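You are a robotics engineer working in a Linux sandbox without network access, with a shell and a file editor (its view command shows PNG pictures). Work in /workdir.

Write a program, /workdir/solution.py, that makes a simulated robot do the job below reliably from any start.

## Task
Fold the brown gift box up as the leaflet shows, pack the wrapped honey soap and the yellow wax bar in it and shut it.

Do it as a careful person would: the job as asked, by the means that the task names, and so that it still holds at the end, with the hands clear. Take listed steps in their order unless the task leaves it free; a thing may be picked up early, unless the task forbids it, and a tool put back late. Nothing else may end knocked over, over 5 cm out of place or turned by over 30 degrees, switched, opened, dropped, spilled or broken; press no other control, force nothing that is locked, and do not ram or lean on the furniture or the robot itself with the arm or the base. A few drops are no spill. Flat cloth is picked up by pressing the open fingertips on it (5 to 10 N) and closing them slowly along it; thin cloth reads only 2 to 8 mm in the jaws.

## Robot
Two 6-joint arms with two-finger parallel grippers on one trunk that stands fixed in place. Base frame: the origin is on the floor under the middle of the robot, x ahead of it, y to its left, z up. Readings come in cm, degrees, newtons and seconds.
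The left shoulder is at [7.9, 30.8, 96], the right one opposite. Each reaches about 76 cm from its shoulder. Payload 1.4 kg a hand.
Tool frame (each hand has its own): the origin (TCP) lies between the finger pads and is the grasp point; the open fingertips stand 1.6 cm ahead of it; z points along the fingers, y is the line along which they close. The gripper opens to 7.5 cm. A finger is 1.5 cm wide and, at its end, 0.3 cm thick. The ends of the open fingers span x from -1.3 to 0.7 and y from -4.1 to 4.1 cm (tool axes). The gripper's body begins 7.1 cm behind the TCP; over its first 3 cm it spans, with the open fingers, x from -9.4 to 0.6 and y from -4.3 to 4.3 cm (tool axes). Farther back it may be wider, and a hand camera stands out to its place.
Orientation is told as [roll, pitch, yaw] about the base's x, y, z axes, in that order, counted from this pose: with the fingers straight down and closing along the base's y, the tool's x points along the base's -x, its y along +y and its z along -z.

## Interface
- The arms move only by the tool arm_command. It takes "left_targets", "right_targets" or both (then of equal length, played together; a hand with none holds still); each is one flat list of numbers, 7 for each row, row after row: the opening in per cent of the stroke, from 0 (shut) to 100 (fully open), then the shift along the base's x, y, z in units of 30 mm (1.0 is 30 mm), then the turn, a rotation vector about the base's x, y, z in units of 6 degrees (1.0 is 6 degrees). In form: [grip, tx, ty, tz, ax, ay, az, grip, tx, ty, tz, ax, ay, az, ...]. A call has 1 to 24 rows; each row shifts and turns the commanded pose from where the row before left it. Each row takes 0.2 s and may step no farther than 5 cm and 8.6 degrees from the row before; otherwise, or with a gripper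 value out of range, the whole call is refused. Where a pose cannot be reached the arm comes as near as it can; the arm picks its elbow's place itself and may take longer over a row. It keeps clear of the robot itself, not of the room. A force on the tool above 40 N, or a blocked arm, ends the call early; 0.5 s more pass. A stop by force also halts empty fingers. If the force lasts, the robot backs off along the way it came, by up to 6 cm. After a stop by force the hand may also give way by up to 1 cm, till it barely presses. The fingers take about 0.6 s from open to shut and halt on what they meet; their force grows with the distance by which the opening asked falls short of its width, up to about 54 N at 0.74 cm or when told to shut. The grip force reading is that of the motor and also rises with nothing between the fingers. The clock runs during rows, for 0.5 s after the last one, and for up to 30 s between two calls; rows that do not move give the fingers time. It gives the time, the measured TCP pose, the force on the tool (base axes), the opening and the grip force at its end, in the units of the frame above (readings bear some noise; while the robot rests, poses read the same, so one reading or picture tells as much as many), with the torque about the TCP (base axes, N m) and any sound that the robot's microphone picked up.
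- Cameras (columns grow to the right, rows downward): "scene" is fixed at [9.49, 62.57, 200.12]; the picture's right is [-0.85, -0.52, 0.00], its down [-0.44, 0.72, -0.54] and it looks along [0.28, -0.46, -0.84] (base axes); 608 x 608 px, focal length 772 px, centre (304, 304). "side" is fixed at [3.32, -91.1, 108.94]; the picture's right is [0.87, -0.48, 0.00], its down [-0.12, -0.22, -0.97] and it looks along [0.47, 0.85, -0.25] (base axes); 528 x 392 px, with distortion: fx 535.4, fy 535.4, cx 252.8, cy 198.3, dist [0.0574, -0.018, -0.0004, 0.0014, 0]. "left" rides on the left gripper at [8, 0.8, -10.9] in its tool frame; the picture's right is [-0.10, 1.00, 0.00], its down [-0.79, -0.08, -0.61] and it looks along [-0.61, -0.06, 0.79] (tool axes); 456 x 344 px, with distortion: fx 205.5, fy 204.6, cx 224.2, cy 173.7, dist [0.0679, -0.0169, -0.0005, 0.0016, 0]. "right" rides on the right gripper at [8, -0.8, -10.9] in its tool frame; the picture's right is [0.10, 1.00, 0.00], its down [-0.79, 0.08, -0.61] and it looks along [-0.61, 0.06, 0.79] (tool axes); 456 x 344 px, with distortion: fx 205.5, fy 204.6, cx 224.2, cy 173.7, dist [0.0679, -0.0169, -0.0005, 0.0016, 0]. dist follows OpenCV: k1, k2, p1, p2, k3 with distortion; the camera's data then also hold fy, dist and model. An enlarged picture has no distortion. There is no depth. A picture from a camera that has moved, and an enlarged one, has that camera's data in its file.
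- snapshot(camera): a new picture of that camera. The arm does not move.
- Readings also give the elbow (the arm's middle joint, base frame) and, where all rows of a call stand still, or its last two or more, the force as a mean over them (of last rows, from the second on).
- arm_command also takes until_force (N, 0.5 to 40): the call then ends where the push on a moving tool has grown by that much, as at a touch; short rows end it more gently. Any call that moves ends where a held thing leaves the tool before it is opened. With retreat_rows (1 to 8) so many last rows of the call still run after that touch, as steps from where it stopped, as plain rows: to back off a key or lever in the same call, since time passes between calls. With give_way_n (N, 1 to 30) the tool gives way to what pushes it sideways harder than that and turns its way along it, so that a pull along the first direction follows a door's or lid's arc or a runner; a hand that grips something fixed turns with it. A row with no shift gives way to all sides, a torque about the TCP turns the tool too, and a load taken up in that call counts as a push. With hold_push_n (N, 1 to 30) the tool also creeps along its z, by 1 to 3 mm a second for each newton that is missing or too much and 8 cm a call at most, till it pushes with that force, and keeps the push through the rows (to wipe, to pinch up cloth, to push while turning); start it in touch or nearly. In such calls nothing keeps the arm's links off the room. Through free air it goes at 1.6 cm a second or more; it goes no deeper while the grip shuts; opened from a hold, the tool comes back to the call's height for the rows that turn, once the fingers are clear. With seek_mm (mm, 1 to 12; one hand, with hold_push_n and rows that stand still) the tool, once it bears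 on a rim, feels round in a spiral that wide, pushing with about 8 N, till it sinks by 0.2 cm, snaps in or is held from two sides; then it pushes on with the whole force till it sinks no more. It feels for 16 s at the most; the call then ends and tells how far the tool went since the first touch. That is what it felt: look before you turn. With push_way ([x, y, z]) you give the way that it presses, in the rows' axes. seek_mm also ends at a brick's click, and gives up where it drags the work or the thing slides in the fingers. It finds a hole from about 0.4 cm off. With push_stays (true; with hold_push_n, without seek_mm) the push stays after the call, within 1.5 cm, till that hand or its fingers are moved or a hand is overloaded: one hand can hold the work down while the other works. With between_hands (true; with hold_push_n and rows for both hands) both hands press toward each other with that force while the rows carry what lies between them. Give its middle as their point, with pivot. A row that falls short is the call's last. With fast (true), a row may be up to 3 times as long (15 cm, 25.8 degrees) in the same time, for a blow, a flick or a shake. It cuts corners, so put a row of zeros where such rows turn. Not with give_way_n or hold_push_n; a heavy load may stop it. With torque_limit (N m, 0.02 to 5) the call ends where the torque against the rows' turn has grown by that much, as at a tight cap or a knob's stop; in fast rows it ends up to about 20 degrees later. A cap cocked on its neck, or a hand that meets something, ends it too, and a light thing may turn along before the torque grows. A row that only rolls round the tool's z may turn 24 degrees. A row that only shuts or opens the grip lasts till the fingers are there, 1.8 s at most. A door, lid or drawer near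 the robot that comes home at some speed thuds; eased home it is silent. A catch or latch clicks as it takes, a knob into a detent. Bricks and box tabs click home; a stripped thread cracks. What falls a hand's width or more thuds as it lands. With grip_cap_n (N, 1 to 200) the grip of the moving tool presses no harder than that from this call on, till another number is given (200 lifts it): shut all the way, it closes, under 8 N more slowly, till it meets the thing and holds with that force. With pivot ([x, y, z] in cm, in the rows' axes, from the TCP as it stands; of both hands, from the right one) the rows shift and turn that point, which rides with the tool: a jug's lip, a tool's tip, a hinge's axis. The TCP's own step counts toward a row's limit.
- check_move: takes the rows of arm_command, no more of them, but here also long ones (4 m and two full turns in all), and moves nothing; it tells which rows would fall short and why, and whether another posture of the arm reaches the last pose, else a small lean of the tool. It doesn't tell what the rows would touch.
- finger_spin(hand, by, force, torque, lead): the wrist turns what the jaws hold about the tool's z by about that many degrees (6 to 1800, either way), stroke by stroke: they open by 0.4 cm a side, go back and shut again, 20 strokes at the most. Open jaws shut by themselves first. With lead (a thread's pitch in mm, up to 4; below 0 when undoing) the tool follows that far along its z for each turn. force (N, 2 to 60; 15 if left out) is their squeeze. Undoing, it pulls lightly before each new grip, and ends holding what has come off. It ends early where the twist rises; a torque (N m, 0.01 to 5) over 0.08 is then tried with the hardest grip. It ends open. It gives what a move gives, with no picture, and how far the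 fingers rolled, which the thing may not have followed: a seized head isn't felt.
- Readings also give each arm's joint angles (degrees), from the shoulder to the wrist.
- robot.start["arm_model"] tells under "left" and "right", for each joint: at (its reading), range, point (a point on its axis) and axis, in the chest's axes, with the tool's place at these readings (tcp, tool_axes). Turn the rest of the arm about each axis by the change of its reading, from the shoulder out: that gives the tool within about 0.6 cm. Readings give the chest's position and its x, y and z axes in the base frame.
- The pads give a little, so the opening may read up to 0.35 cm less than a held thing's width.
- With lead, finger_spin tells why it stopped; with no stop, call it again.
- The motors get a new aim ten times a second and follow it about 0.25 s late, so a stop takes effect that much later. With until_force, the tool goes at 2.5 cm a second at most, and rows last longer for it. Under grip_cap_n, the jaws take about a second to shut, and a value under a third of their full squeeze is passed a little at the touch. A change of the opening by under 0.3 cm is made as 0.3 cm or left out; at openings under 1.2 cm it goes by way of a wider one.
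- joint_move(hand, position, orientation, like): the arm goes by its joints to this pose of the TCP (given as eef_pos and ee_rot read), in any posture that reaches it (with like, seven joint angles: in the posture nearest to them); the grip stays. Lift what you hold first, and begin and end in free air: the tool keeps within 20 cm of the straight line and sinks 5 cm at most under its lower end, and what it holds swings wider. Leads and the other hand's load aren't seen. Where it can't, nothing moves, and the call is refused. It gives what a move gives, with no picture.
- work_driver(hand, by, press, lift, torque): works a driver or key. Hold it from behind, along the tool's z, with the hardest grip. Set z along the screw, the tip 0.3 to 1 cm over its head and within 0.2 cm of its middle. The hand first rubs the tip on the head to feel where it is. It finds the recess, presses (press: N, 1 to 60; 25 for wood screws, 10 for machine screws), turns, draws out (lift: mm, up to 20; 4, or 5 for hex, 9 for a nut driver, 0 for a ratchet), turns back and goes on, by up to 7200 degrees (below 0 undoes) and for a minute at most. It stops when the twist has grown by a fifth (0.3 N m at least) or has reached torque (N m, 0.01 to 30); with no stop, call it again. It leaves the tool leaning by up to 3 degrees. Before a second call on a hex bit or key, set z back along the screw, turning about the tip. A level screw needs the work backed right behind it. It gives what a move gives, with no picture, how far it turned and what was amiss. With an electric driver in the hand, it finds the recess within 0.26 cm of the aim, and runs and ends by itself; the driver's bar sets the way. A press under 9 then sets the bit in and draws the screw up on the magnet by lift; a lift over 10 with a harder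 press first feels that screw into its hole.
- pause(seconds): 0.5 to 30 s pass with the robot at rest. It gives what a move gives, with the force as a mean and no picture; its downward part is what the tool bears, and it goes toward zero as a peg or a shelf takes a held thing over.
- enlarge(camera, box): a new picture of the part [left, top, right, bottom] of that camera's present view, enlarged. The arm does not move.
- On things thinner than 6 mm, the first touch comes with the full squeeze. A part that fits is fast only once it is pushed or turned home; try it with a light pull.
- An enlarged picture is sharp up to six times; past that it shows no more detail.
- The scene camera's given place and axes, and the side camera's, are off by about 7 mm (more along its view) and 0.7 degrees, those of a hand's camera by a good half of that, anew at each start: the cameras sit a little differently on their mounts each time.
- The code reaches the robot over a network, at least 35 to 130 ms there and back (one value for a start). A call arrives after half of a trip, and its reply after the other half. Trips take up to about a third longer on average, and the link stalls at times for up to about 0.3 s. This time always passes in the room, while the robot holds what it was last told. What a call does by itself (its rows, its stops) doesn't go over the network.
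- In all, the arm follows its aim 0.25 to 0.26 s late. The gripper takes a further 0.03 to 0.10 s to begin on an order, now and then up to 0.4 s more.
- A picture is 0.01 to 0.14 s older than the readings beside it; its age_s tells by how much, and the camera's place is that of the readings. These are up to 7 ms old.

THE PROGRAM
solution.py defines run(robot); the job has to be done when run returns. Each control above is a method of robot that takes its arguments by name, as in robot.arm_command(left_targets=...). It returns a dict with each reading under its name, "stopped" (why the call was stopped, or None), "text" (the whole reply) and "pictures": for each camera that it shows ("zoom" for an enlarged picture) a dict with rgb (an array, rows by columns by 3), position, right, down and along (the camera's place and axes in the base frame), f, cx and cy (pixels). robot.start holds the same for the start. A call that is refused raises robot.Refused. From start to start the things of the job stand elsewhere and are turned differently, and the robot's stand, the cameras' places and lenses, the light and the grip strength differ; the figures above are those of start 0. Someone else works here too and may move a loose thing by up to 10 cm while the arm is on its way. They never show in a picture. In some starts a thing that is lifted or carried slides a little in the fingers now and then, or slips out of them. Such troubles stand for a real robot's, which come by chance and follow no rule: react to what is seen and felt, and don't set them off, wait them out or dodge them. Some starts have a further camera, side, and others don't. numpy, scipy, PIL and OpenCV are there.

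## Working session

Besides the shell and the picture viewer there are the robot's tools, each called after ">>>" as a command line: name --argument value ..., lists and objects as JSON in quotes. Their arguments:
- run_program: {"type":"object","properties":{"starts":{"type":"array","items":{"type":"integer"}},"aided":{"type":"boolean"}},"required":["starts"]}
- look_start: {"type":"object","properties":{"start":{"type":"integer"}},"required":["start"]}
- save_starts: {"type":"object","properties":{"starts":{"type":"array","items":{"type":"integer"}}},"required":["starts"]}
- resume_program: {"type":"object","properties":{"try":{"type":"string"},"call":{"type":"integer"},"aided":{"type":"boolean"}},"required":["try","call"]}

Start 0 reads:
t: 0.0
left_eef_pos: [29.21, 41.38, 95.1]
left_ee_rot: [0.5, 0.1, 0.1]
left_contact_force: [-0.5, 0.2, -0.9]
left_torque: [-0.02, 0.01, -0.01]
left_gripper_width: 7.5
left_grip_force: 0.1
left_joint angles: [-22.2, 6.1, 0.0, 104.8, 69.1, 90.5, -22.0]
left_elbow: [10.51, 31.79, 122.19]
right_eef_pos: [21.87, -50.49, 100.71]
right_ee_rot: [-0.5, 0.3, -0.4]
right_contact_force: [0.1, 0.4, 0.1]
right_torque: [0.0, -0.02, 0.01]
right_gripper_width: 7.5
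right_grip_force: 0.0
right_joint angles: [-45.0, 3.7, 0.0, 94.7, 81.5, 90.6, -44.6]
right_elbow: [8.6, -32.6, 122.3]
chest position: [0.0, -0.01, 96.0]
chest axes: [[1.0, 0.0, 0.0], [0.0, 1.0, 0.0], [0.0, 0.0, 1.0]]
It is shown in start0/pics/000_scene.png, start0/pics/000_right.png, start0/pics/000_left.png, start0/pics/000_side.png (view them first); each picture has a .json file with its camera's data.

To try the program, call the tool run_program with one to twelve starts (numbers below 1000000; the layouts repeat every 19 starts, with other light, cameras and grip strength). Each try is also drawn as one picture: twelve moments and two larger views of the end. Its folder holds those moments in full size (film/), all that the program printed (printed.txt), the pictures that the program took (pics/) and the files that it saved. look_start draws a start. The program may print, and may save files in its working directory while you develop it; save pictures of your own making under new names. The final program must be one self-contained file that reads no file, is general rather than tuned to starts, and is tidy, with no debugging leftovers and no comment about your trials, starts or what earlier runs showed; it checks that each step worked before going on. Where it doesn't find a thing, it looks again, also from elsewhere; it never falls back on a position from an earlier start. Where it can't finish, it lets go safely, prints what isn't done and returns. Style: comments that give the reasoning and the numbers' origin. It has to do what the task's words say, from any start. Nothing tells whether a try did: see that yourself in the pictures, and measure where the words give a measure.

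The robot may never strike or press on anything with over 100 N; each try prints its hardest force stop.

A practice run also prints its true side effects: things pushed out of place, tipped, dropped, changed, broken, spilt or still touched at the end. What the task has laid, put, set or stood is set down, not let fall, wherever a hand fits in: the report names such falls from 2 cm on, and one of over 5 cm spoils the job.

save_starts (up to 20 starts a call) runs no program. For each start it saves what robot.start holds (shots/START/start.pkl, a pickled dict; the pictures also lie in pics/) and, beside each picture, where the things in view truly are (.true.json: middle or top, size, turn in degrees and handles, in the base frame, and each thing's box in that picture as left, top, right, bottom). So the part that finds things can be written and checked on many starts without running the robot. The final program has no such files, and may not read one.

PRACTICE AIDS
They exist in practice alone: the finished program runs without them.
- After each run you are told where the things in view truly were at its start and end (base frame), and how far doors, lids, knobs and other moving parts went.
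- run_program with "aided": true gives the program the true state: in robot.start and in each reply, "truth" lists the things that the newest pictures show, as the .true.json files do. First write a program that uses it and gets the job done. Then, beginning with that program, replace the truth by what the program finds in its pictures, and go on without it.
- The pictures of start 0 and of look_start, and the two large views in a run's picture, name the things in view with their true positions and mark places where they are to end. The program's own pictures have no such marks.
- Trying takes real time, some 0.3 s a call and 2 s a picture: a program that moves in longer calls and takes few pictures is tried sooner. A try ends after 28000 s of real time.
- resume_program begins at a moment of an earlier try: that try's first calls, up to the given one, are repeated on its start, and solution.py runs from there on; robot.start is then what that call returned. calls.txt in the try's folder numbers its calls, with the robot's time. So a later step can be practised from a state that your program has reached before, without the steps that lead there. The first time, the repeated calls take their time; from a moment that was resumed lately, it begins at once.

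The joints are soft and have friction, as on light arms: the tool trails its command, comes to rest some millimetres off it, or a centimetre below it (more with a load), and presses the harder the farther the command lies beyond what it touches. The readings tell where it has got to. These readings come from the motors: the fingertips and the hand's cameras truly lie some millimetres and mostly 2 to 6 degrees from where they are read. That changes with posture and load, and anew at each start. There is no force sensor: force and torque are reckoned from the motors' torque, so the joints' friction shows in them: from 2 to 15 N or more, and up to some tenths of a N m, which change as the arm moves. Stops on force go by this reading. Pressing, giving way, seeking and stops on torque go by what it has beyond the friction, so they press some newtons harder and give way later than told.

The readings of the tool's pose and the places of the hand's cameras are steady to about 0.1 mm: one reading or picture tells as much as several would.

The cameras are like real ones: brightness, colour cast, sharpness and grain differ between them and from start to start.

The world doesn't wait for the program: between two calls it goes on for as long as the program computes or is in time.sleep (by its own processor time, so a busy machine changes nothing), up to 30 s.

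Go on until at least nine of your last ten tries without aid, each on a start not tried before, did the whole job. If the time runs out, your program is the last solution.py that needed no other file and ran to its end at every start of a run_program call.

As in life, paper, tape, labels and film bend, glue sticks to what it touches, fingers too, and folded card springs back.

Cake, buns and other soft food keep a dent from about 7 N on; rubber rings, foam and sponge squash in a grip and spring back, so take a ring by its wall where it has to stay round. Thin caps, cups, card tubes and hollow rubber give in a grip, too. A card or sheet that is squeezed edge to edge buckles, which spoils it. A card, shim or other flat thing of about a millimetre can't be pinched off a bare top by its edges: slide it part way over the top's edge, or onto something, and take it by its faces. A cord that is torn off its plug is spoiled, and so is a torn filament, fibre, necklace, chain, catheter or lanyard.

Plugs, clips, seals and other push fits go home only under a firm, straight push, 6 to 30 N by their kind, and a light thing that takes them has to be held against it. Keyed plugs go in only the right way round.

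```bash
cd /workdir; ls -laR . | head -60; cat start0/pics/*.json; nproc; free -g; python3 -V
```

```text
.:
total 16
drwxr-xr-x  4 agent agent 4096 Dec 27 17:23 .
drwxr-xr-x 22 root  root  4096 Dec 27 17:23 ..
drwxr-xr-x  2 agent agent 4096 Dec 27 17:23 pics
drwxr-xr-x  3 agent agent 4096 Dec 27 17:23 start0

./pics:
total 8
drwxr-xr-x 2 agent agent 4096 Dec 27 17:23 .
drwxr-xr-x 4 agent agent 4096 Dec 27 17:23 ..

./start0:
total 12
drwxr-xr-x 3 agent agent 4096 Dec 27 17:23 .
drwxr-xr-x 4 agent agent 4096 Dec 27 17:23 ..
drwxr-xr-x 2 agent agent 4096 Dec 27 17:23 pics

./start0/pics:
total 1224
drwxr-xr-x 2 agent agent   4096 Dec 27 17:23 .
drwxr-xr-x 3 agent agent   4096 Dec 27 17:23 ..
-rw-r--r-- 1 agent agent    273 Jan  1  1970 000_left.json
-rw-r--r-- 1 agent agent 217063 Jan  1  1970 000_left.png
-rw-r--r-- 1 agent agent    276 Jan  1  1970 000_right.json
-rw-r--r-- 1 agent agent 211332 Jan  1  1970 000_right.png
-rw-r--r-- 1 agent agent    196 Jan  1  1970 000_scene.json
-rw-r--r-- 1 agent agent 536422 Jan  1  1970 000_scene.png
-rw-r--r-- 1 agent agent    270 Jan  1  1970 000_side.json
-rw-r--r-- 1 agent agent 260293 Jan  1  1970 000_side.png
{"position": [21.17, 42.13, 106.09], "right": [0.0947, 0.9955, 0.0081], "down": [0.7892, -0.08, 0.6089], "along": [0.6068, -0.0513, -0.7932], "f": 205.5, "cx": 224.2, "cy": 173.7, "fy": 204.6, "dist": [0.0679, -0.0169, -0.0005, 0.0016, 0], "model": "radial", "age_s": 0.05}{"position": [13.92, -51.14, 111.6], "right": [-0.0918, 0.9958, -0.0064], "down": [0.7918, 0.0768, 0.6059], "along": [0.6038, 0.0506, -0.7955], "f": 205.5, "cx": 224.2, "cy": 173.7, "fy": 204.6, "dist": [0.0679, -0.0169, -0.0005, 0.0016, 0], "model": "radial", "age_s": 0.042}{"position": [9.49, 62.57, 200.12], "right": [-0.8541, -0.5201, 0.0], "down": [-0.4375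, 0.7185, -0.5406], "along": [0.2812, -0.4618, -0.8412], "f": 772.5, "cx": 304.0, "cy": 304.0, "age_s": 0.048}{"position": [3.32, -91.1, 108.94], "right": [0.8746, -0.4848, 0.0], "down": [-0.123, -0.2219, -0.9673], "along": [0.469, 0.846, -0.2537], "f": 535.4, "cx": 252.8, "cy": 198.3, "fy": 535.4, "dist": [0.0574, -0.018, -0.0004, 0.0014, 0], "model": "radial", "age_s": 0.036}2
               total        used        free      shared  buff/cache   available
Mem:               3           0           3           0           0           3
Swap:              0           0           0
Python 3.13.15
```

View /workdir/start0/pics/000_scene.png

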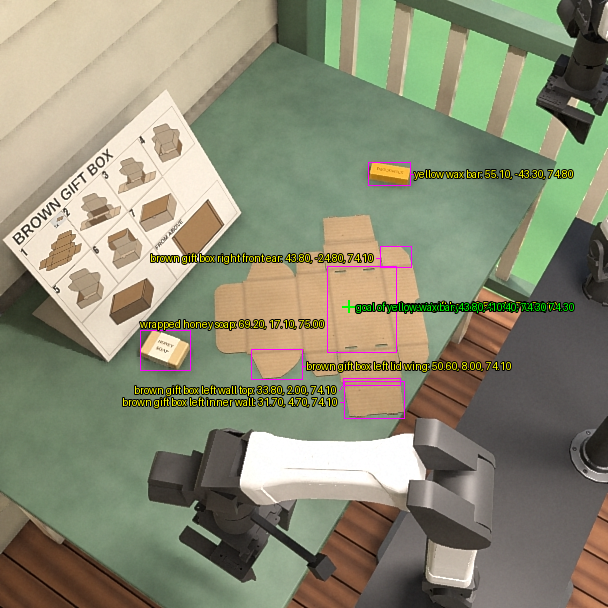

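View /workdir/start0/pics/000_right.png

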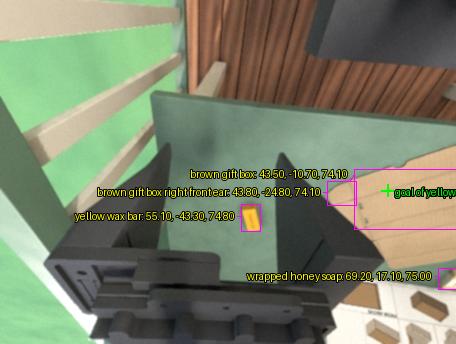

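View /workdir/start0/pics/000_left.png

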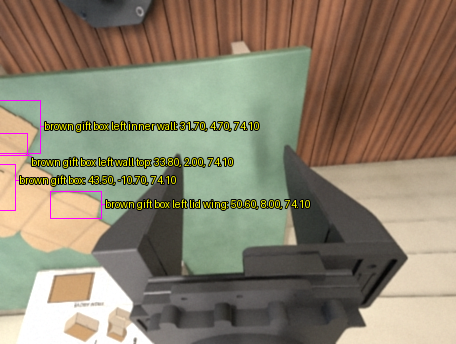

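View /workdir/start0/pics/000_side.png

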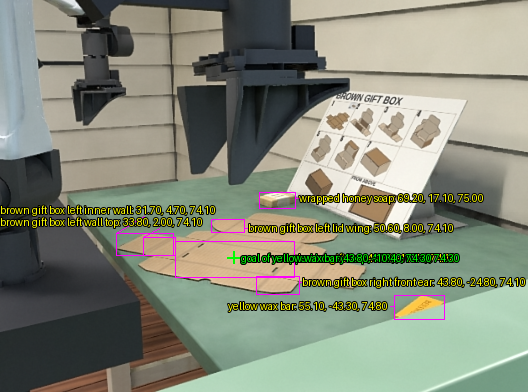

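>>> save_starts --starts '[0,1,2,3,4,5,6,7,8,9,10,11,12,13,14,15,16,17,18]'

```text
shots/0: start.pkl, pics/000_scene.true.json, pics/000_right.true.json, pics/000_left.true.json, pics/000_side.true.json
shots/1: start.pkl, pics/000_scene.true.json, pics/000_right.true.json, pics/000_left.true.json, pics/000_side.true.json
shots/2: start.pkl, pics/000_scene.true.json, pics/000_right.true.json, pics/000_left.true.json, pics/000_side.true.json
shots/3: start.pkl, pics/000_scene.true.json, pics/000_right.true.json, pics/000_left.true.json, pics/000_side.true.json
shots/4: start.pkl, pics/000_scene.true.json, pics/000_right.true.json, pics/000_left.true.json, pics/000_side.true.json
shots/5: start.pkl, pics/000_scene.true.json, pics/000_right.true.json, pics/000_left.true.json, pics/000_side.true.json
shots/6: start.pkl, pics/000_scene.true.json, pics/000_right.true.json, pics/000_left.true.json, pics/000_side.true.json
shots/7: start.pkl, pics/000_scene.true.json, pics/000_right.true.json, pics/000_left.true.json, pics/000_side.true.json
shots/8: start.pkl, pics/000_scene.true.json, pics/000_right.true.json, pics/000_left.true.json, pics/000_side.true.json
shots/9: start.pkl, pics/000_scene.true.json, pics/000_right.true.json, pics/000_left.true.json, pics/000_side.true.json
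shots/10: start.pkl, pics/000_scene.true.json, pics/000_right.true.json, pics/000_left.true.json, pics/000_side.true.json
shots/11: start.pkl, pics/000_scene.true.json, pics/000_right.true.json, pics/000_left.true.json, pics/000_side.true.json
shots/12: start.pkl, pics/000_scene.true.json, pics/000_right.true.json, pics/000_left.true.json, pics/000_side.true.json
shots/13: start.pkl, pics/000_scene.true.json, pics/000_right.true.json, pics/000_left.true.json, pics/000_side.true.json
shots/14: start.pkl, pics/000_scene.true.json, pics/000_right.true.json, pics/000_left.true.json, pics/000_side.true.json
shots/15: start.pkl, pics/000_scene.true.json, pics/000_right.true.json, pics/000_left.true.json, pics/000_side.true.json
shots/16: start.pkl, pics/000_scene.true.json, pics/000_right.true.json, pics/000_left.true.json, pics/000_side.true.json
shots/17: start.pkl, pics/000_scene.true.json, pics/000_right.true.json, pics/000_left.true.json, pics/000_side.true.json
shots/18: start.pkl, pics/000_scene.true.json, pics/000_right.true.json, pics/000_left.true.json, pics/000_side.true.json
```

```bash
cd /workdir; cat > solution.py <<'EOF'
import numpy as np, pickle
from PIL import Image
def run(robot):
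    print({k:v for k,v in robot.start.items() if k not in ('pictures',)})
    def z(cam, box, name):
        r = robot.enlarge(camera=cam, box=box)
        p = r['pictures']['zoom']
        print(name, p['rgb'].shape, {k:v for k,v in p.items() if k!='rgb'})
        Image.fromarray(p['rgb']).save(name+'.png')
    z('scene',[0,90,250,370],'leaf_all')
    z('scene',[20,190,130,300],'leaf_a')
    z('scene',[90,110,200,220],'leaf_b')
    z('scene',[60,230,170,340],'leaf_c')
    z('scene',[120,170,230,280],'leaf_d')
    z('scene',[205,200,440,430],'blank')
    z('side',[290,85,470,245],'leaf_side')
    z('side',[320,95,400,175],'leaf_side_a')
    z('side',[370,95,450,175],'leaf_side_b')
    z('side',[100,200,350,310],'blank_side')
EOF
```

```text
(no output)
```

>>> run_program --starts '[0]' --aided true

```text
start 0: the program ran to its end; ended at 3 s after 10 calls; force stops 0; side effects: none; picture: runs/002_start0/film.png
truly, at the start (base frame, cm): brown gift box middle [43.5, -10.7, 74.1], turned -52.0 degrees; wrapped honey soap middle [69.2, 17.1, 75.0], turned -170.0 degrees; brown gift box inside top [43.8, -10.4, 74.3], turned -52.0 degrees; yellow wax bar middle [55.1, -43.3, 74.8], turned -160.0 degrees; brown gift box left inner wall middle [31.7, 4.7, 74.1], turned to 0.0 degrees (shut 90.0, open 0.0); brown gift box right front ear middle [43.8, -24.8, 74.1], turned to -0.0 degrees (shut 90.0, open 0.0); brown gift box left wall top middle [33.8, 2.0, 74.1], turned to 0.0 degrees (shut 90.0, open 0.0); brown gift box left lid wing middle [50.6, 8.0, 74.1], turned to 0.0 degrees (shut 90.0, open 0.0)
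truly, at the end (base frame, cm): brown gift box middle [43.5, -10.7, 74.1], turned -52.0 degrees; wrapped honey soap middle [69.2, 17.1, 75.0], turned -170.0 degrees; brown gift box inside top [43.8, -10.4, 74.3], turned -52.0 degrees; yellow wax bar middle [55.1, -43.3, 74.8], turned -160.0 degrees; brown gift box left inner wall middle [31.7, 4.7, 74.1], turned to 0.0 degrees (shut 90.0, open 0.0); brown gift box right front ear middle [43.8, -24.8, 74.1], turned to -0.0 degrees (shut 90.0, open 0.0); brown gift box left wall top middle [33.8, 2.0, 74.1], turned to 0.0 degrees (shut 90.0, open 0.0); brown gift box left lid wing middle [50.6, 8.0, 74.1], turned to 0.0 degrees (shut 90.0, open 0.0)
truly, parts that move: brown gift box left inner wall turns from 90 (shut) to 0 (open) degrees: 0 at the start, 0 to 0 on the way, 0 at the end; brown gift box right front ear turns from 90 (shut) to 0 (open) degrees: -0 at the start, -0 to -0 on the way, -0 at the end; brown gift box left wall top turns from 90 (shut) to 0 (open) degrees: 0 at the start, 0 to 0 on the way, 0 at the end; brown gift box left lid wing turns from 90 (shut) to 0 (open) degrees: 0 at the start, 0 to 0 on the way, 0 at the end
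[-0.8541, -0.5201,  0.    ]), 'down': array([-0.4375,  0.7185, -0.5406]), 'along': array([ 0.2812, -0.4618, -0.8412]), 'f': 1677.4, 'cx': 660.1, 'cy': 464.7, 'age_s': 0.035}
leaf_a (608, 608, 3) {'position': array([  9.49,  62.57, 200.12]), 'right': array([-0.8541, -0.5201,  0.    ]), 'down': array([-0.4375,  0.7185, -0.5406]), 'along': array([ 0.2812, -0.4618, -0.8412]), 'f': 4269.7, 'cx': 1569.7, 'cy': 630.1, 'age_s': 0.049}
leaf_b (608, 608, 3) {'position': array([  9.49,  62.57, 200.12]), 'right': array([-0.8541, -0.5201,  0.    ]), 'down': array([-0.4375,  0.7185, -0.5406]), 'along': array([ 0.2812, -0.4618, -0.8412]), 'f': 4269.7, 'cx': 1182.8, 'cy': 1072.3, 'age_s': 0.047}
leaf_c (608, 608, 3) {'position': array([  9.49,  62.57, 200.12]), 'right': array([-0.8541, -0.5201,  0.    ]), 'down': array([-0.4375,  0.7185, -0.5406]), 'along': array([ 0.2812, -0.4618, -0.8412]), 'f': 4269.7, 'cx': 1348.7, 'cy': 409.0, 'age_s': 0.021}
leaf_d (608, 608, 3) {'position': array([  9.49,  62.57, 200.12]), 'right': array([-0.8541, -0.5201,  0.    ]), 'down': array([-0.4375,  0.7185, -0.5406]), 'along': array([ 0.2812, -0.4618, -0.8412]), 'f': 4269.7, 'cx': 1017.0, 'cy': 740.7, 'age_s': 0.029}
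blank (608, 608, 3) {'position': array([  9.49,  62.57, 200.12]), 'right': array([-0.8541, -0.5201,  0.    ]), 'down': array([-0.4375,  0.7185, -0.5406]), 'along': array([ 0.2812, -0.4618, -0.8412]), 'f': 1998.6, 'cx': 256.1, 'cy': 275.5, 'age_s': 0.046}
leaf_side (393, 528, 3) {'position': array([  3.32, -91.1 , 108.94]), 'right': array([ 0.8746, -0.4848,  0.    ]), 'down': array([-0.123 , -0.2219, -0.9673]), 'along': array([ 0.469 ,  0.846 , -0.2537]), 'f': 1317.3, 'cx': -46.0, 'cy': 277.8, 'age_s': 0.029}
leaf_side_a (393, 528, 3) {'position': array([  3.32, -91.1 , 108.94]), 'right': array([ 0.8746, -0.4848,  0.    ]), 'down': array([-0.123 , -0.2219, -0.9673]), 'along': array([ 0.469 ,  0.846 , -0.2537]), 'f': 2637.3, 'cx': -261.7, 'cy': 506.8, 'age_s': 0.023}
leaf_side_b (393, 528, 3) {'position': array([  3.32, -91.1 , 108.94]), 'right': array([ 0.8746, -0.4848,  0.    ]), 'down': array([-0.123 , -0.2219, -0.9673]), 'along': array([ 0.469 ,  0.846 , -0.2537]), 'f': 2640.1, 'cx': -505.2, 'cy': 506.6, 'age_s': 0.034}
blank_side (393, 528, 3) {'position': array([  3.32, -91.1 , 108.94]), 'right': array([ 0.8746, -0.4848,  0.    ]), 'down': array([-0.123 , -0.2219, -0.9673]), 'along': array([ 0.469 ,  0.846 , -0.2537]), 'f': 1134.2, 'cx': 322.6, 'cy': 76.4, 'age_s': 0.031}
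```

```bash
cd /workdir; ls -R runs | head -60; cat runs/002_start0/printed.txt | head -c 6000; cat shots/0/pics/000_scene.true.json; cat runs/002_start0/calls.txt
```

```text
runs:
002_start0

runs/002_start0:
blank.png
blank_side.png
calls.txt
film
film.png
leaf_a.png
leaf_all.png
leaf_b.png
leaf_c.png
leaf_d.png
leaf_side.png
leaf_side_a.png
leaf_side_b.png
pics
printed.txt
solution.py

runs/002_start0/film:
00_0s.png
01_0s.png
02_0s.png
03_0s.png
04_0s.png
05_0s.png
06_3s.png
07_3s.png
08_3s.png
09_3s.png
10_3s.png
11_3s.png

runs/002_start0/pics:
000_left.json
000_left.png
000_right.json
000_right.png
000_scene.json
000_scene.png
000_side.json
000_side.png
001_zoom.json
001_zoom.png
002_zoom.json
002_zoom.png
003_zoom.json
003_zoom.png
004_zoom.json
004_zoom.png
005_zoom.json
005_zoom.png
006_zoom.json
006_zoom.png
007_zoom.json
007_zoom.png
008_zoom.json
008_zoom.png
{'stopped': None, 'text': 't: 0.0\nleft_eef_pos: [29.21, 41.38, 95.1]\nleft_ee_rot: [0.5, 0.1, 0.1]\nleft_contact_force: [-0.5, 0.2, -0.9]\nleft_torque: [-0.02, 0.01, -0.01]\nleft_gripper_width: 7.5\nleft_grip_force: 0.1\nleft_joint angles: [-22.2, 6.1, 0.0, 104.8, 69.1, 90.5, -22.0]\nleft_elbow: [10.51, 31.79, 122.19]\nright_eef_pos: [21.87, -50.49, 100.71]\nright_ee_rot: [-0.5, 0.3, -0.4]\nright_contact_force: [0.1, 0.4, 0.1]\nright_torque: [0.0, -0.02, 0.01]\nright_gripper_width: 7.5\nright_grip_force: 0.0\nright_joint angles: [-45.0, 3.7, 0.0, 94.7, 81.5, 90.6, -44.6]\nright_elbow: [8.6, -32.6, 122.3]\nchest position: [0.0, -0.01, 96.0]\nchest axes: [[1.0, 0.0, 0.0], [0.0, 1.0, 0.0], [0.0, 0.0, 1.0]]', 't': 0.0, 'left_eef_pos': [29.21, 41.38, 95.1], 'left_ee_rot': [0.5, 0.1, 0.1], 'left_contact_force': [-0.5, 0.2, -0.9], 'left_torque': [-0.02, 0.01, -0.01], 'left_gripper_width': 7.5, 'left_grip_force':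 0.1, 'left_joint angles': [-22.2, 6.1, 0.0, 104.8, 69.1, 90.5, -22.0], 'left_elbow': [10.51, 31.79, 122.19], 'right_eef_pos': [21.87, -50.49, 100.71], 'right_ee_rot': [-0.5, 0.3, -0.4], 'right_contact_force': [0.1, 0.4, 0.1], 'right_torque': [0.0, -0.02, 0.01], 'right_gripper_width': 7.5, 'right_grip_force': 0.0, 'right_joint angles': [-45.0, 3.7, 0.0, 94.7, 81.5, 90.6, -44.6], 'right_elbow': [8.6, -32.6, 122.3], 'chest position': [0.0, -0.01, 96.0], 'chest axes': [[1.0, 0.0, 0.0], [0.0, 1.0, 0.0], [0.0, 0.0, 1.0]], 'truth': [{'name': 'brown gift box', 'centre': [43.5, -10.7, 74.1], 'size': [18.6, 10.8, 0.3], 'yaw': -52.0, 'tilt': 0, 'foot_top_z': [74.0, 74.3]}, {'name': 'wrapped honey soap', 'centre': [69.2, 17.1, 75.0], 'size': [7.8, 5.1, 2.1], 'yaw': -170.0, 'tilt': 0, 'foot_top_z': [74.0, 76.1]}, {'name': 'brown gift box inside', 'top': [43.8, -10.4, 74.3], 'size': [14.2, 8.1], 'yaw': -52.0}, {'name': 'yellow wax bar', 'centre': [55.1, -43.3, 74.8], 'size': [8.6, 3.6, 1.7], 'yaw': -160.0, 'tilt': 0, 'foot_top_z': [74.0, 75.7]}, {'name': 'brown gift box left inner wall', 'centre': [31.7, 4.7, 74.1], 'handles': [[30.3, 6.6, 74.1]], 'moves': 'turns', 'axis': [0.79, 0.61, 0.0], 'pivot': [33.6, 2.3, 74.1], 'now': 0.0, 'shut_open': [90.0, 0.0]}, {'name': 'brown gift box right front ear', 'centre': [43.8, -24.8, 74.1], 'handles': [[45.2, -26.0, 74.1]], 'moves': 'turns', 'axis': [-0.79, -0.61, 0.0], 'pivot': [42.2, -23.0, 74.1], 'now': -0.0, 'shut_open': [90.0, 0.0]}, {'name': 'brown gift box left wall top', 'centre': [33.8, 2.0, 74.1], 'moves': 'turns', 'axis': [0.79, 0.61, 0.0], 'pivot': [34.0, 1.7, 74.1], 'now': 0.0, 'shut_open': [90.0, 0.0]}, {'name': 'brown gift box left lid wing', 'centre': [50.6, 8.0, 74.1], 'handles': [[50.0, 10.5, 74.1]], 'moves': 'turns', 'axis':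 [0.79, 0.61, 0.0], 'pivot': [51.8, 6.1, 74.1], 'now': 0.0, 'shut_open': [90.0, 0.0]}], 'arm_model': {'left': {'at': [-22.15, 6.13, 0.0, 104.76, 69.05, 90.46, -22.01], 'range': [[-148.0, 173.0], [-88.0, 118.0], [0.0, 0.0], [2.0, 175.0], [-88.0, 88.0], [2.0, 178.0], [-118.0, 118.0]], 'point': [[6.0, 30.0, -4.09], [7.85, 30.75, 0.0], [7.85, 30.75, 0.0], [10.47, 31.82, 26.25], [33.65, 41.25, 23.12], [37.31, 42.75, 15.72], [33.65, 41.29, 12.19]], 'axis': [[0.0, 0.0, -1.0], [-0.3771, 0.9262, 0.0], [0.0, 0.0, 0.0], [-0.3771, 0.9262, 0.0], [-0.3771, 0.9262, 0.0], [0.9262, 0.3771, 0.001], [0.0021, -0.0079, 1.0]], 'slides': [False, False, False, False, False, False, False], 'tcp': [29.22, 41.38, -0.9], 'tool_axes': [[-1.0, -0.0026, 0.0021], [-0.0025, 1.0, 0.0079], [-0.0021, 0.0079, -1.0]]}, 'right': {'at': [-44.98, 3.68, 0.0, 94.7, 81.55, 90.56, -44.62], 'range': [[-148.0, 173.0], [-88.0, 118.0], [0.0, 0.0], [2.0, 175.0], [-88.0, 88.0], [2.0, 178.0], [-118.0, 118.0]], 'point': [[6.0, -30.0, -4.09], [7.42, -31.41, 0.0], [7.42, -31.41, 0.0], [8.61, -32.61, 26.35], [26.38, -50.36, 28.71], [29.18, -53.16, 21.32], [26.36, -50.4, 17.78]], 'axis': [[0.0, 0.0, 1.0], [0.7069, 0.7073, 0.0], [0.0, 0.0, 0.0], [0.7069, 0.7073, 0.0], [0.7069, 0.7073, 0.0], [-0.7073, 0.7069, -0.0013], [-0.0061, -0.0078, -1.0]], 'slides': [False, False, False, False, False, False, False], 'tcp': [21.88, -50.47, 4.71], 'tool_axes': [[-1.0, 0.0063, 0.006], [0.0062, 1.0, -0.0079], [-0.0061, -0.0078, -1.0]]}}}
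leaf_all (608, 608, 3) {'position': array([  9.49,  62.57, 200.12]), 'right': array([-0.8541, -0.5201,  0.    ]), 'down': array([-0.4375,  0.7185, -0.5406]), 'along': array([ 0.2812, -0.4618, -0.8412]), 'f': 1677.4, 'cx': 660.1, 'cy': 464.7, 'age_s': 0.035}
leaf_a (608, 608, 3) {'position': array([  9.49,  62.57, 200.12]), 'right': array([-0.8541, -0.5201,  0.    ]), 'down': array([-0.4375,  0.7185, -0.5406]), 'along': array([ 0.2812, -0.4618, -0.8412]), 'f': 4269.7, 'cx': 1569.7, 'cy': 630.1, 'age_s': 0.049}
leaf_b (608, 608, 3) {'position': array([  9.49,  62.57, 200.12]), 'right': array([-0.8541, -0.5201,  0.    ]), 'down': array([-0.4375,  0.7185, -0.5406]), 'along': array([ 0.2812, -0.4618, -0.8412]), 'f': 4269.7, 'cx': 1182.8, 'cy': 1072.3, 'age_s': 0.047}
leaf_c (608, 608, 3) {'position': array([  9.49,  62.57, 200.12]), 'right': array([-0.8541, -0.5201,  0.    ]), 'down': array([-0.4375,  0.7185, -0.5406]), 'along': array([ 0.2812, -0.4618, -0.8412]), 'f': 4269.7, 'cx': 1348.7, 'cy': 409.0, 'age_s': 0.021}
leaf_d (608, 608, 3) {'position': array([  9.49,  62.57, 200.12]), 'right': array([-0.8541, -0.5201,  0.    ]), 'down': array([-0.4375,  0.7185, -0.5406]), 'along': array([ 0.2812, -0.4618, -0.8412]), 'f': 4269.7, 'cx': 1017.0, 'cy': 740.7, 'age_s': 0.029}
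blank (608, 608, 3) {'position': array([  9.49,  62.57, 200.12]), 'right': array([-0.8541, -0.5201,  0.    ]), 'down': array([-0.4375,  0.7185, -0.5406]), 'along': array([ 0.2812, -0.4618, -0.8412]), 'f': 1998.6, 'cx': 256.1, 'cy': 275.5, 'age_s': 0.046}
leaf_side (393, 528, 3) {'position': array([  3.32, -91.1 , 108.94]), 'right': array([ 0.8746, -0.4848,  0.    ]), 'down': array([-0.123 , -0.2219, -0.9673]), 'along': array([ 0.469 ,  0.846 , -0.2537]), 'f': 1317.3, 'cx': -46.0, 'cy': 277.8, 'age_s{"time_s": 0.0, "things": [{"name": "brown gift box", "centre": [43.5, -10.7, 74.1], "size": [18.6, 10.8, 0.3], "yaw": -52.0, "tilt": 0, "foot_top_z": [74.0, 74.3], "box": [327, 266, 396, 352]}, {"name": "wrapped honey soap", "centre": [69.2, 17.1, 75.0], "size": [7.8, 5.1, 2.1], "yaw": -170.0, "tilt": 0, "foot_top_z": [74.0, 76.1], "box": [140, 330, 190, 370]}, {"name": "brown gift box inside", "top": [43.8, -10.4, 74.3], "size": [14.2, 8.1], "yaw": -52.0}, {"name": "yellow wax bar", "centre": [55.1, -43.3, 74.8], "size": [8.6, 3.6, 1.7], "yaw": -160.0, "tilt": 0, "foot_top_z": [74.0, 75.7], "box": [368, 162, 410, 185]}, {"name": "brown gift box left inner wall", "centre": [31.7, 4.7, 74.1], "handles": [[30.3, 6.6, 74.1]], "moves": "turns", "axis": [0.79, 0.61, 0.0], "pivot": [33.6, 2.3, 74.1], "now": 0.0, "shut_open": [90.0, 0.0], "box": [344, 381, 404, 418]}, {"name": "brown gift box right front ear", "centre": [43.8, -24.8, 74.1], "handles": [[45.2, -26.0, 74.1]], "moves": "turns", "axis": [-0.79, -0.61, 0.0], "pivot": [42.2, -23.0, 74.1], "now": -0.0, "shut_open": [90.0, 0.0], "box": [380, 246, 411, 267]}, {"name": "brown gift box left wall top", "centre": [33.8, 2.0, 74.1], "moves": "turns", "axis": [0.79, 0.61, 0.0], "pivot": [34.0, 1.7, 74.1], "now": 0.0, "shut_open":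 [90.0, 0.0], "box": [343, 378, 400, 385]}, {"name": "brown gift box left lid wing", "centre": [50.6, 8.0, 74.1], "handles": [[50.0, 10.5, 74.1]], "moves": "turns", "axis": [0.79, 0.61, 0.0], "pivot": [51.8, 6.1, 74.1], "now": 0.0, "shut_open": [90.0, 0.0], "box": [251, 349, 302, 379]}]}1 0.1 s enlarge
2 0.5 s enlarge
3 0.8 s enlarge
4 1.2 s enlarge
5 1.5 s enlarge
6 1.9 s enlarge
7 2.2 s enlarge
8 2.5 s enlarge
9 2.7 s enlarge
10 2.9 s enlarge
```

View /workdir/runs/002_start0/leaf_all.png

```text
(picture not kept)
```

View /workdir/runs/002_start0/blank.png

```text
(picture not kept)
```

View /workdir/runs/002_start0/leaf_side.png

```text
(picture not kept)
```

View /workdir/runs/002_start0/blank_side.png

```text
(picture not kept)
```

```bash
cd /workdir; python3 -c "
from PIL import Image
import glob
ims=[Image.open('runs/002_start0/leaf_%s.png'%k) for k in 'abcd']
W=Image.new('RGB',(1216,1216))
for i,im in enumerate(ims): W.paste(im,((i%2)*608,(i//2)*608))
W.save('pics/leaf4.png')
for n,rng in enumerate([range(0,6),range(6,12),range(12,19)]):
    W=Image.new('RGB',(608*3 if n<2 else 608*4,1216))
    c=3 if n<2 else 4
    for i,s in enumerate(rng): W.paste(Image.open('shots/%d/pics/000_scene.png'%s),((i%c)*608,(i//c)*608))
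    W.save('pics/scenes%d.png'%n)
"
python3 - <<'EOF'
import pickle, json, numpy as np
for s in range(19):
    st=pickle.load(open(f'/workdir/shots/{s}/start.pkl','rb'))
    print('---',s, st['left_eef_pos'], st['right_eef_pos'], st['chest position'], list(st['pictures']), st['pictures']['scene']['position'], st['pictures']['scene']['rgb'].shape, st['pictures']['scene']['f'])
    seen={}
    for c in st['pictures']:
        for t in json.load(open(f'/workdir/shots/{s}/pics/000_{c}.true.json'))['things']:
            seen[t['name']]=t
    for n,t in seen.items():
        if 'size' in t: print('   ',n,t.get('centre',t.get('top')),t['size'],t['yaw'])
EOF
```

```text
--- 0 [29.21, 41.38, 95.1] [21.87, -50.49, 100.71] [0.0, -0.01, 96.0] ['scene', 'right', 'left', 'side'] [  9.49  62.57 200.12] (608, 608, 3) 772.5
    brown gift box [43.5, -10.7, 74.1] [18.6, 10.8, 0.3] -52.0
    wrapped honey soap [69.2, 17.1, 75.0] [7.8, 5.1, 2.1] -170.0
    brown gift box inside [43.8, -10.4, 74.3] [14.2, 8.1] -52.0
    yellow wax bar [55.1, -43.3, 74.8] [8.6, 3.6, 1.7] -160.0
--- 1 [29.23, 41.89, 95.02] [27.43, -58.03, 95.27] [-0.01, 0.01, 96.01] ['scene', 'right', 'left', 'side'] [ 27.08 -67.46 165.41] (608, 608, 3) 668.4
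    brown gift box [35.6, -8.9, 74.1] [18.6, 10.8, 0.3] -98.0
    wrapped honey soap [48.4, 18.2, 75.0] [7.8, 5.1, 2.1] 131.0
    brown gift box inside [36.0, -9.0, 74.3] [14.2, 8.1] -98.0
    yellow wax bar [48.1, -35.0, 74.8] [8.6, 3.6, 1.7] -161.0
--- 2 [31.08, 12.87, 95.27] [30.48, -13.5, 100.52] [0.0, -0.0, 96.01] ['scene', 'right', 'left', 'side'] [ 17.23 -73.65 132.38] (608, 608, 3) 573.6
    brown gift box [37.4, -2.8, 74.1] [18.6, 10.8, 0.3] -103.0
    wrapped honey soap [39.5, 24.8, 75.0] [7.8, 5.1, 2.1] -9.0
    brown gift box inside [37.8, -2.9, 74.3] [14.2, 8.1] -103.0
    yellow wax bar [48.8, -34.9, 74.8] [8.6, 3.6, 1.7] 13.0
--- 3 [36.44, 47.05, 95.19] [22.85, -50.19, 97.65] [-0.0, -0.01, 95.98] ['scene', 'right', 'left', 'side'] [ 23.83 -55.6  171.5 ] (608, 608, 3) 646.5
    brown gift box [45.7, -14.7, 74.1] [18.6, 10.8, 0.3] -32.0
    wrapped honey soap [59.3, 33.1, 75.0] [7.8, 5.1, 2.1] 125.0
    brown gift box inside [45.9, -14.3, 74.3] [14.2, 8.1] -32.0
    yellow wax bar [59.4, -39.1, 74.8] [8.6, 3.6, 1.7] 84.0
--- 4 [31.46, 11.0, 95.29] [32.73, -22.11, 98.73] [0.01, 0.01, 95.99] ['scene', 'right', 'left', 'side'] [ 11.83 -83.09 139.9 ] (608, 608, 3) 518.3
    brown gift box [31.4, -1.7, 74.1] [18.6, 10.8, 0.3] -27.0
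    wrapped honey soap [25.0, 23.5, 75.0] [7.8, 5.1, 2.1] 52.0
    brown gift box inside [31.6, -1.3, 74.3] [14.2, 8.1] -27.0
    yellow wax bar [23.0, -34.6, 74.8] [8.6, 3.6, 1.7] 115.0
--- 5 [33.38, 51.7, 95.29] [30.68, -12.98, 99.06] [-0.02, -0.02, 95.99] ['scene', 'right', 'left', 'side'] [ 39.86 -60.47 158.94] (608, 608, 3) 596.4
    brown gift box [55.5, 0.4, 74.1] [18.6, 10.8, 0.3] 64.0
    wrapped honey soap [54.9, 22.2, 75.0] [7.8, 5.1, 2.1] 21.0
    brown gift box inside [55.1, 0.5, 74.3] [14.2, 8.1] 64.0
    yellow wax bar [42.7, -31.6, 74.8] [8.6, 3.6, 1.7] 129.0
--- 6 [36.88, 23.33, 95.09] [36.54, -46.9, 95.02] [0.02, 0.01, 96.01] ['scene', 'right', 'left', 'side'] [ 22.48  65.63 139.94] (608, 608, 3) 605.8
    brown gift box [39.5, 9.1, 74.1] [18.6, 10.8, 0.3] -88.0
    wrapped honey soap [51.4, 29.1, 75.0] [7.8, 5.1, 2.1] -164.0
    brown gift box inside [39.9, 9.1, 74.3] [14.2, 8.1] -88.0
    yellow wax bar [60.0, -10.8, 74.8] [8.6, 3.6, 1.7] -43.0
--- 7 [33.01, 52.11, 95.3] [31.47, -10.99, 95.28] [-0.01, 0.01, 96.0] ['scene', 'right', 'left', 'side'] [ 21.9   62.7  166.39] (608, 608, 3) 654.3
    brown gift box [45.3, 1.1, 74.1] [18.6, 10.8, 0.3] -137.0
    wrapped honey soap [45.3, 24.6, 75.0] [7.8, 5.1, 2.1] 4.0
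    brown gift box inside [45.6, 0.8, 74.3] [14.2, 8.1] -137.0
    yellow wax bar [41.9, -31.4, 74.8] [8.6, 3.6, 1.7] 127.0
--- 8 [34.92, 18.75, 95.23] [33.23, -52.0, 95.15] [0.0, -0.0, 96.0] ['scene', 'right', 'left', 'side'] [ 81.45 -76.92 147.  ] (608, 608, 3) 732.1
    brown gift box [35.2, 5.3, 74.1] [18.6, 10.8, 0.3] 145.0
    wrapped honey soap [23.9, 24.6, 75.0] [7.8, 5.1, 2.1] 136.0
    brown gift box inside [35.0, 5.0, 74.3] [14.2, 8.1] 145.0
    yellow wax bar [34.9, -36.4, 74.8] [8.6, 3.6, 1.7] 172.0
--- 9 [31.87, 10.5, 95.24] [30.33, -13.61, 100.2] [0.01, 0.01, 96.01] ['scene', 'right', 'left', 'side'] [ 30.77  72.53 136.54] (608, 608, 3) 655.0
    brown gift box [36.1, 0.3, 74.1] [18.6, 10.8, 0.3] -53.0
    wrapped honey soap [36.4, 22.3, 75.0] [7.8, 5.1, 2.1] 19.0
    brown gift box inside [36.4, 0.6, 74.3] [14.2, 8.1] -53.0
    yellow wax bar [28.7, -21.8, 74.8] [8.6, 3.6, 1.7] -19.0
--- 10 [31.14, 11.99, 95.27] [35.63, -17.13, 95.24] [-0.02, -0.02, 96.01] ['scene', 'right', 'left', 'side'] [ 77.41  40.14 160.62] (608, 608, 3) 515.7
    brown gift box [39.4, -8.2, 74.1] [18.6, 10.8, 0.3] -35.0
    wrapped honey soap [35.3, 37.8, 75.0] [7.8, 5.1, 2.1] 149.0
    brown gift box inside [39.6, -7.8, 74.3] [14.2, 8.1] -35.0
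    yellow wax bar [39.8, -30.2, 74.8] [8.6, 3.6, 1.7] 74.0
--- 11 [32.12, 23.53, 102.43] [31.87, -9.85, 95.24] [0.01, 0.0, 96.01] ['scene', 'right', 'left', 'side'] [ 26.7  -62.08 148.93] (608, 608, 3) 696.7
    brown gift box [48.9, 9.2, 74.1] [18.6, 10.8, 0.3] 172.0
    wrapped honey soap [34.1, 23.1, 75.0] [7.8, 5.1, 2.1] -101.0
    brown gift box inside [48.8, 8.8, 74.3] [14.2, 8.1] 172.0
    yellow wax bar [34.7, -20.4, 74.8] [8.6, 3.6, 1.7] -13.0
--- 12 [25.02, 59.49, 95.31] [26.88, -5.11, 95.2] [-0.02, 0.0, 96.02] ['scene', 'right', 'left', 'side'] [ 74.74  53.06 164.77] (608, 608, 3) 622.1
    brown gift box [36.1, 12.3, 74.1] [18.6, 10.8, 0.3] 79.0
    wrapped honey soap [51.8, 46.3, 75.0] [7.8, 5.1, 2.1] 100.0
    brown gift box inside [35.7, 12.4, 74.3] [14.2, 8.1] 79.0
    yellow wax bar [45.2, -20.5, 74.8] [8.6, 3.6, 1.7] 93.0
--- 13 [24.91, 48.24, 97.51] [26.21, -7.48, 97.8] [-0.02, -0.01, 96.01] ['scene', 'right', 'left', 'side'] [ 36.07 -73.85 141.66] (608, 608, 3) 539.3
    brown gift box [44.0, 3.5, 74.1] [18.6, 10.8, 0.3] -138.0
    wrapped honey soap [61.5, 36.3, 75.0] [7.8, 5.1, 2.1] -55.0
    brown gift box inside [44.2, 3.2, 74.3] [14.2, 8.1] -138.0
    yellow wax bar [34.6, -28.5, 74.8] [8.6, 3.6, 1.7] 78.0
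--- 14 [28.21, 17.88, 101.99] [26.94, -4.32, 95.29] [-0.0, -0.01, 96.0] ['scene', 'right', 'left', 'side'] [-63.19 136.89 221.4 ] (608, 608, 3) 835.2
    brown gift box [45.1, 11.7, 74.1] [18.6, 10.8, 0.3] 143.0
    wrapped honey soap [39.2, 34.0, 75.0] [7.8, 5.1, 2.1] -14.0
    brown gift box inside [44.9, 11.4, 74.3] [14.2, 8.1] 143.0
    yellow wax bar [34.3, -22.4, 74.8] [8.6, 3.6, 1.7] 87.0
--- 15 [32.89, 21.84, 97.67] [31.37, -11.35, 95.26] [0.0, 0.0, 96.0] ['scene', 'right', 'left', 'side'] [ 21.05  67.82 162.19] (608, 608, 3) 618.8
    brown gift box [33.4, -0.6, 74.1] [18.6, 10.8, 0.3] -14.0
    wrapped honey soap [45.7, 46.3, 75.0] [7.8, 5.1, 2.1] 114.0
    brown gift box inside [33.5, -0.2, 74.3] [14.2, 8.1] -14.0
    yellow wax bar [31.9, -22.1, 74.8] [8.6, 3.6, 1.7] -24.0
--- 16 [31.89, 10.06, 95.32] [31.27, -12.12, 99.38] [0.0, -0.01, 96.01] ['scene', 'right', 'left', 'side'] [ 23.9   77.24 147.71] (608, 608, 3) 541.2
    brown gift box [42.6, -4.9, 74.1] [18.6, 10.8, 0.3] -51.0
    wrapped honey soap [24.4, 34.5, 75.0] [7.8, 5.1, 2.1] -150.0
    brown gift box inside [42.9, -4.6, 74.3] [14.2, 8.1] -51.0
    yellow wax bar [35.3, -30.1, 74.8] [8.6, 3.6, 1.7] 12.0
--- 17 [25.84, 8.41, 100.99] [30.4, -13.84, 98.29] [0.0, 0.01, 96.01] ['scene', 'right', 'left', 'side'] [ 51.04  72.66 143.01] (608, 608, 3) 538.6
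    brown gift box [42.2, -5.4, 74.1] [18.6, 10.8, 0.3] -156.0
    wrapped honey soap [45.5, 31.0, 75.0] [7.8, 5.1, 2.1] 53.0
    brown gift box inside [42.4, -5.7, 74.3] [14.2, 8.1] -156.0
    yellow wax bar [37.3, -38.2, 74.8] [8.6, 3.6, 1.7] -165.0
--- 18 [30.15, 14.37, 97.64] [32.31, -7.99, 95.19] [0.0, 0.01, 95.98] ['scene', 'right', 'left', 'side'] [  9.81 110.67 155.04] (608, 608, 3) 835.2
    brown gift box [31.5, 3.9, 74.1] [18.6, 10.8, 0.3] -142.0
    wrapped honey soap [26.1, 34.9, 75.0] [7.8, 5.1, 2.1] -174.0
    brown gift box inside [31.7, 3.6, 74.3] [14.2, 8.1] -142.0
    yellow wax bar [26.7, -25.9, 74.8] [8.6, 3.6, 1.7] 35.0
```

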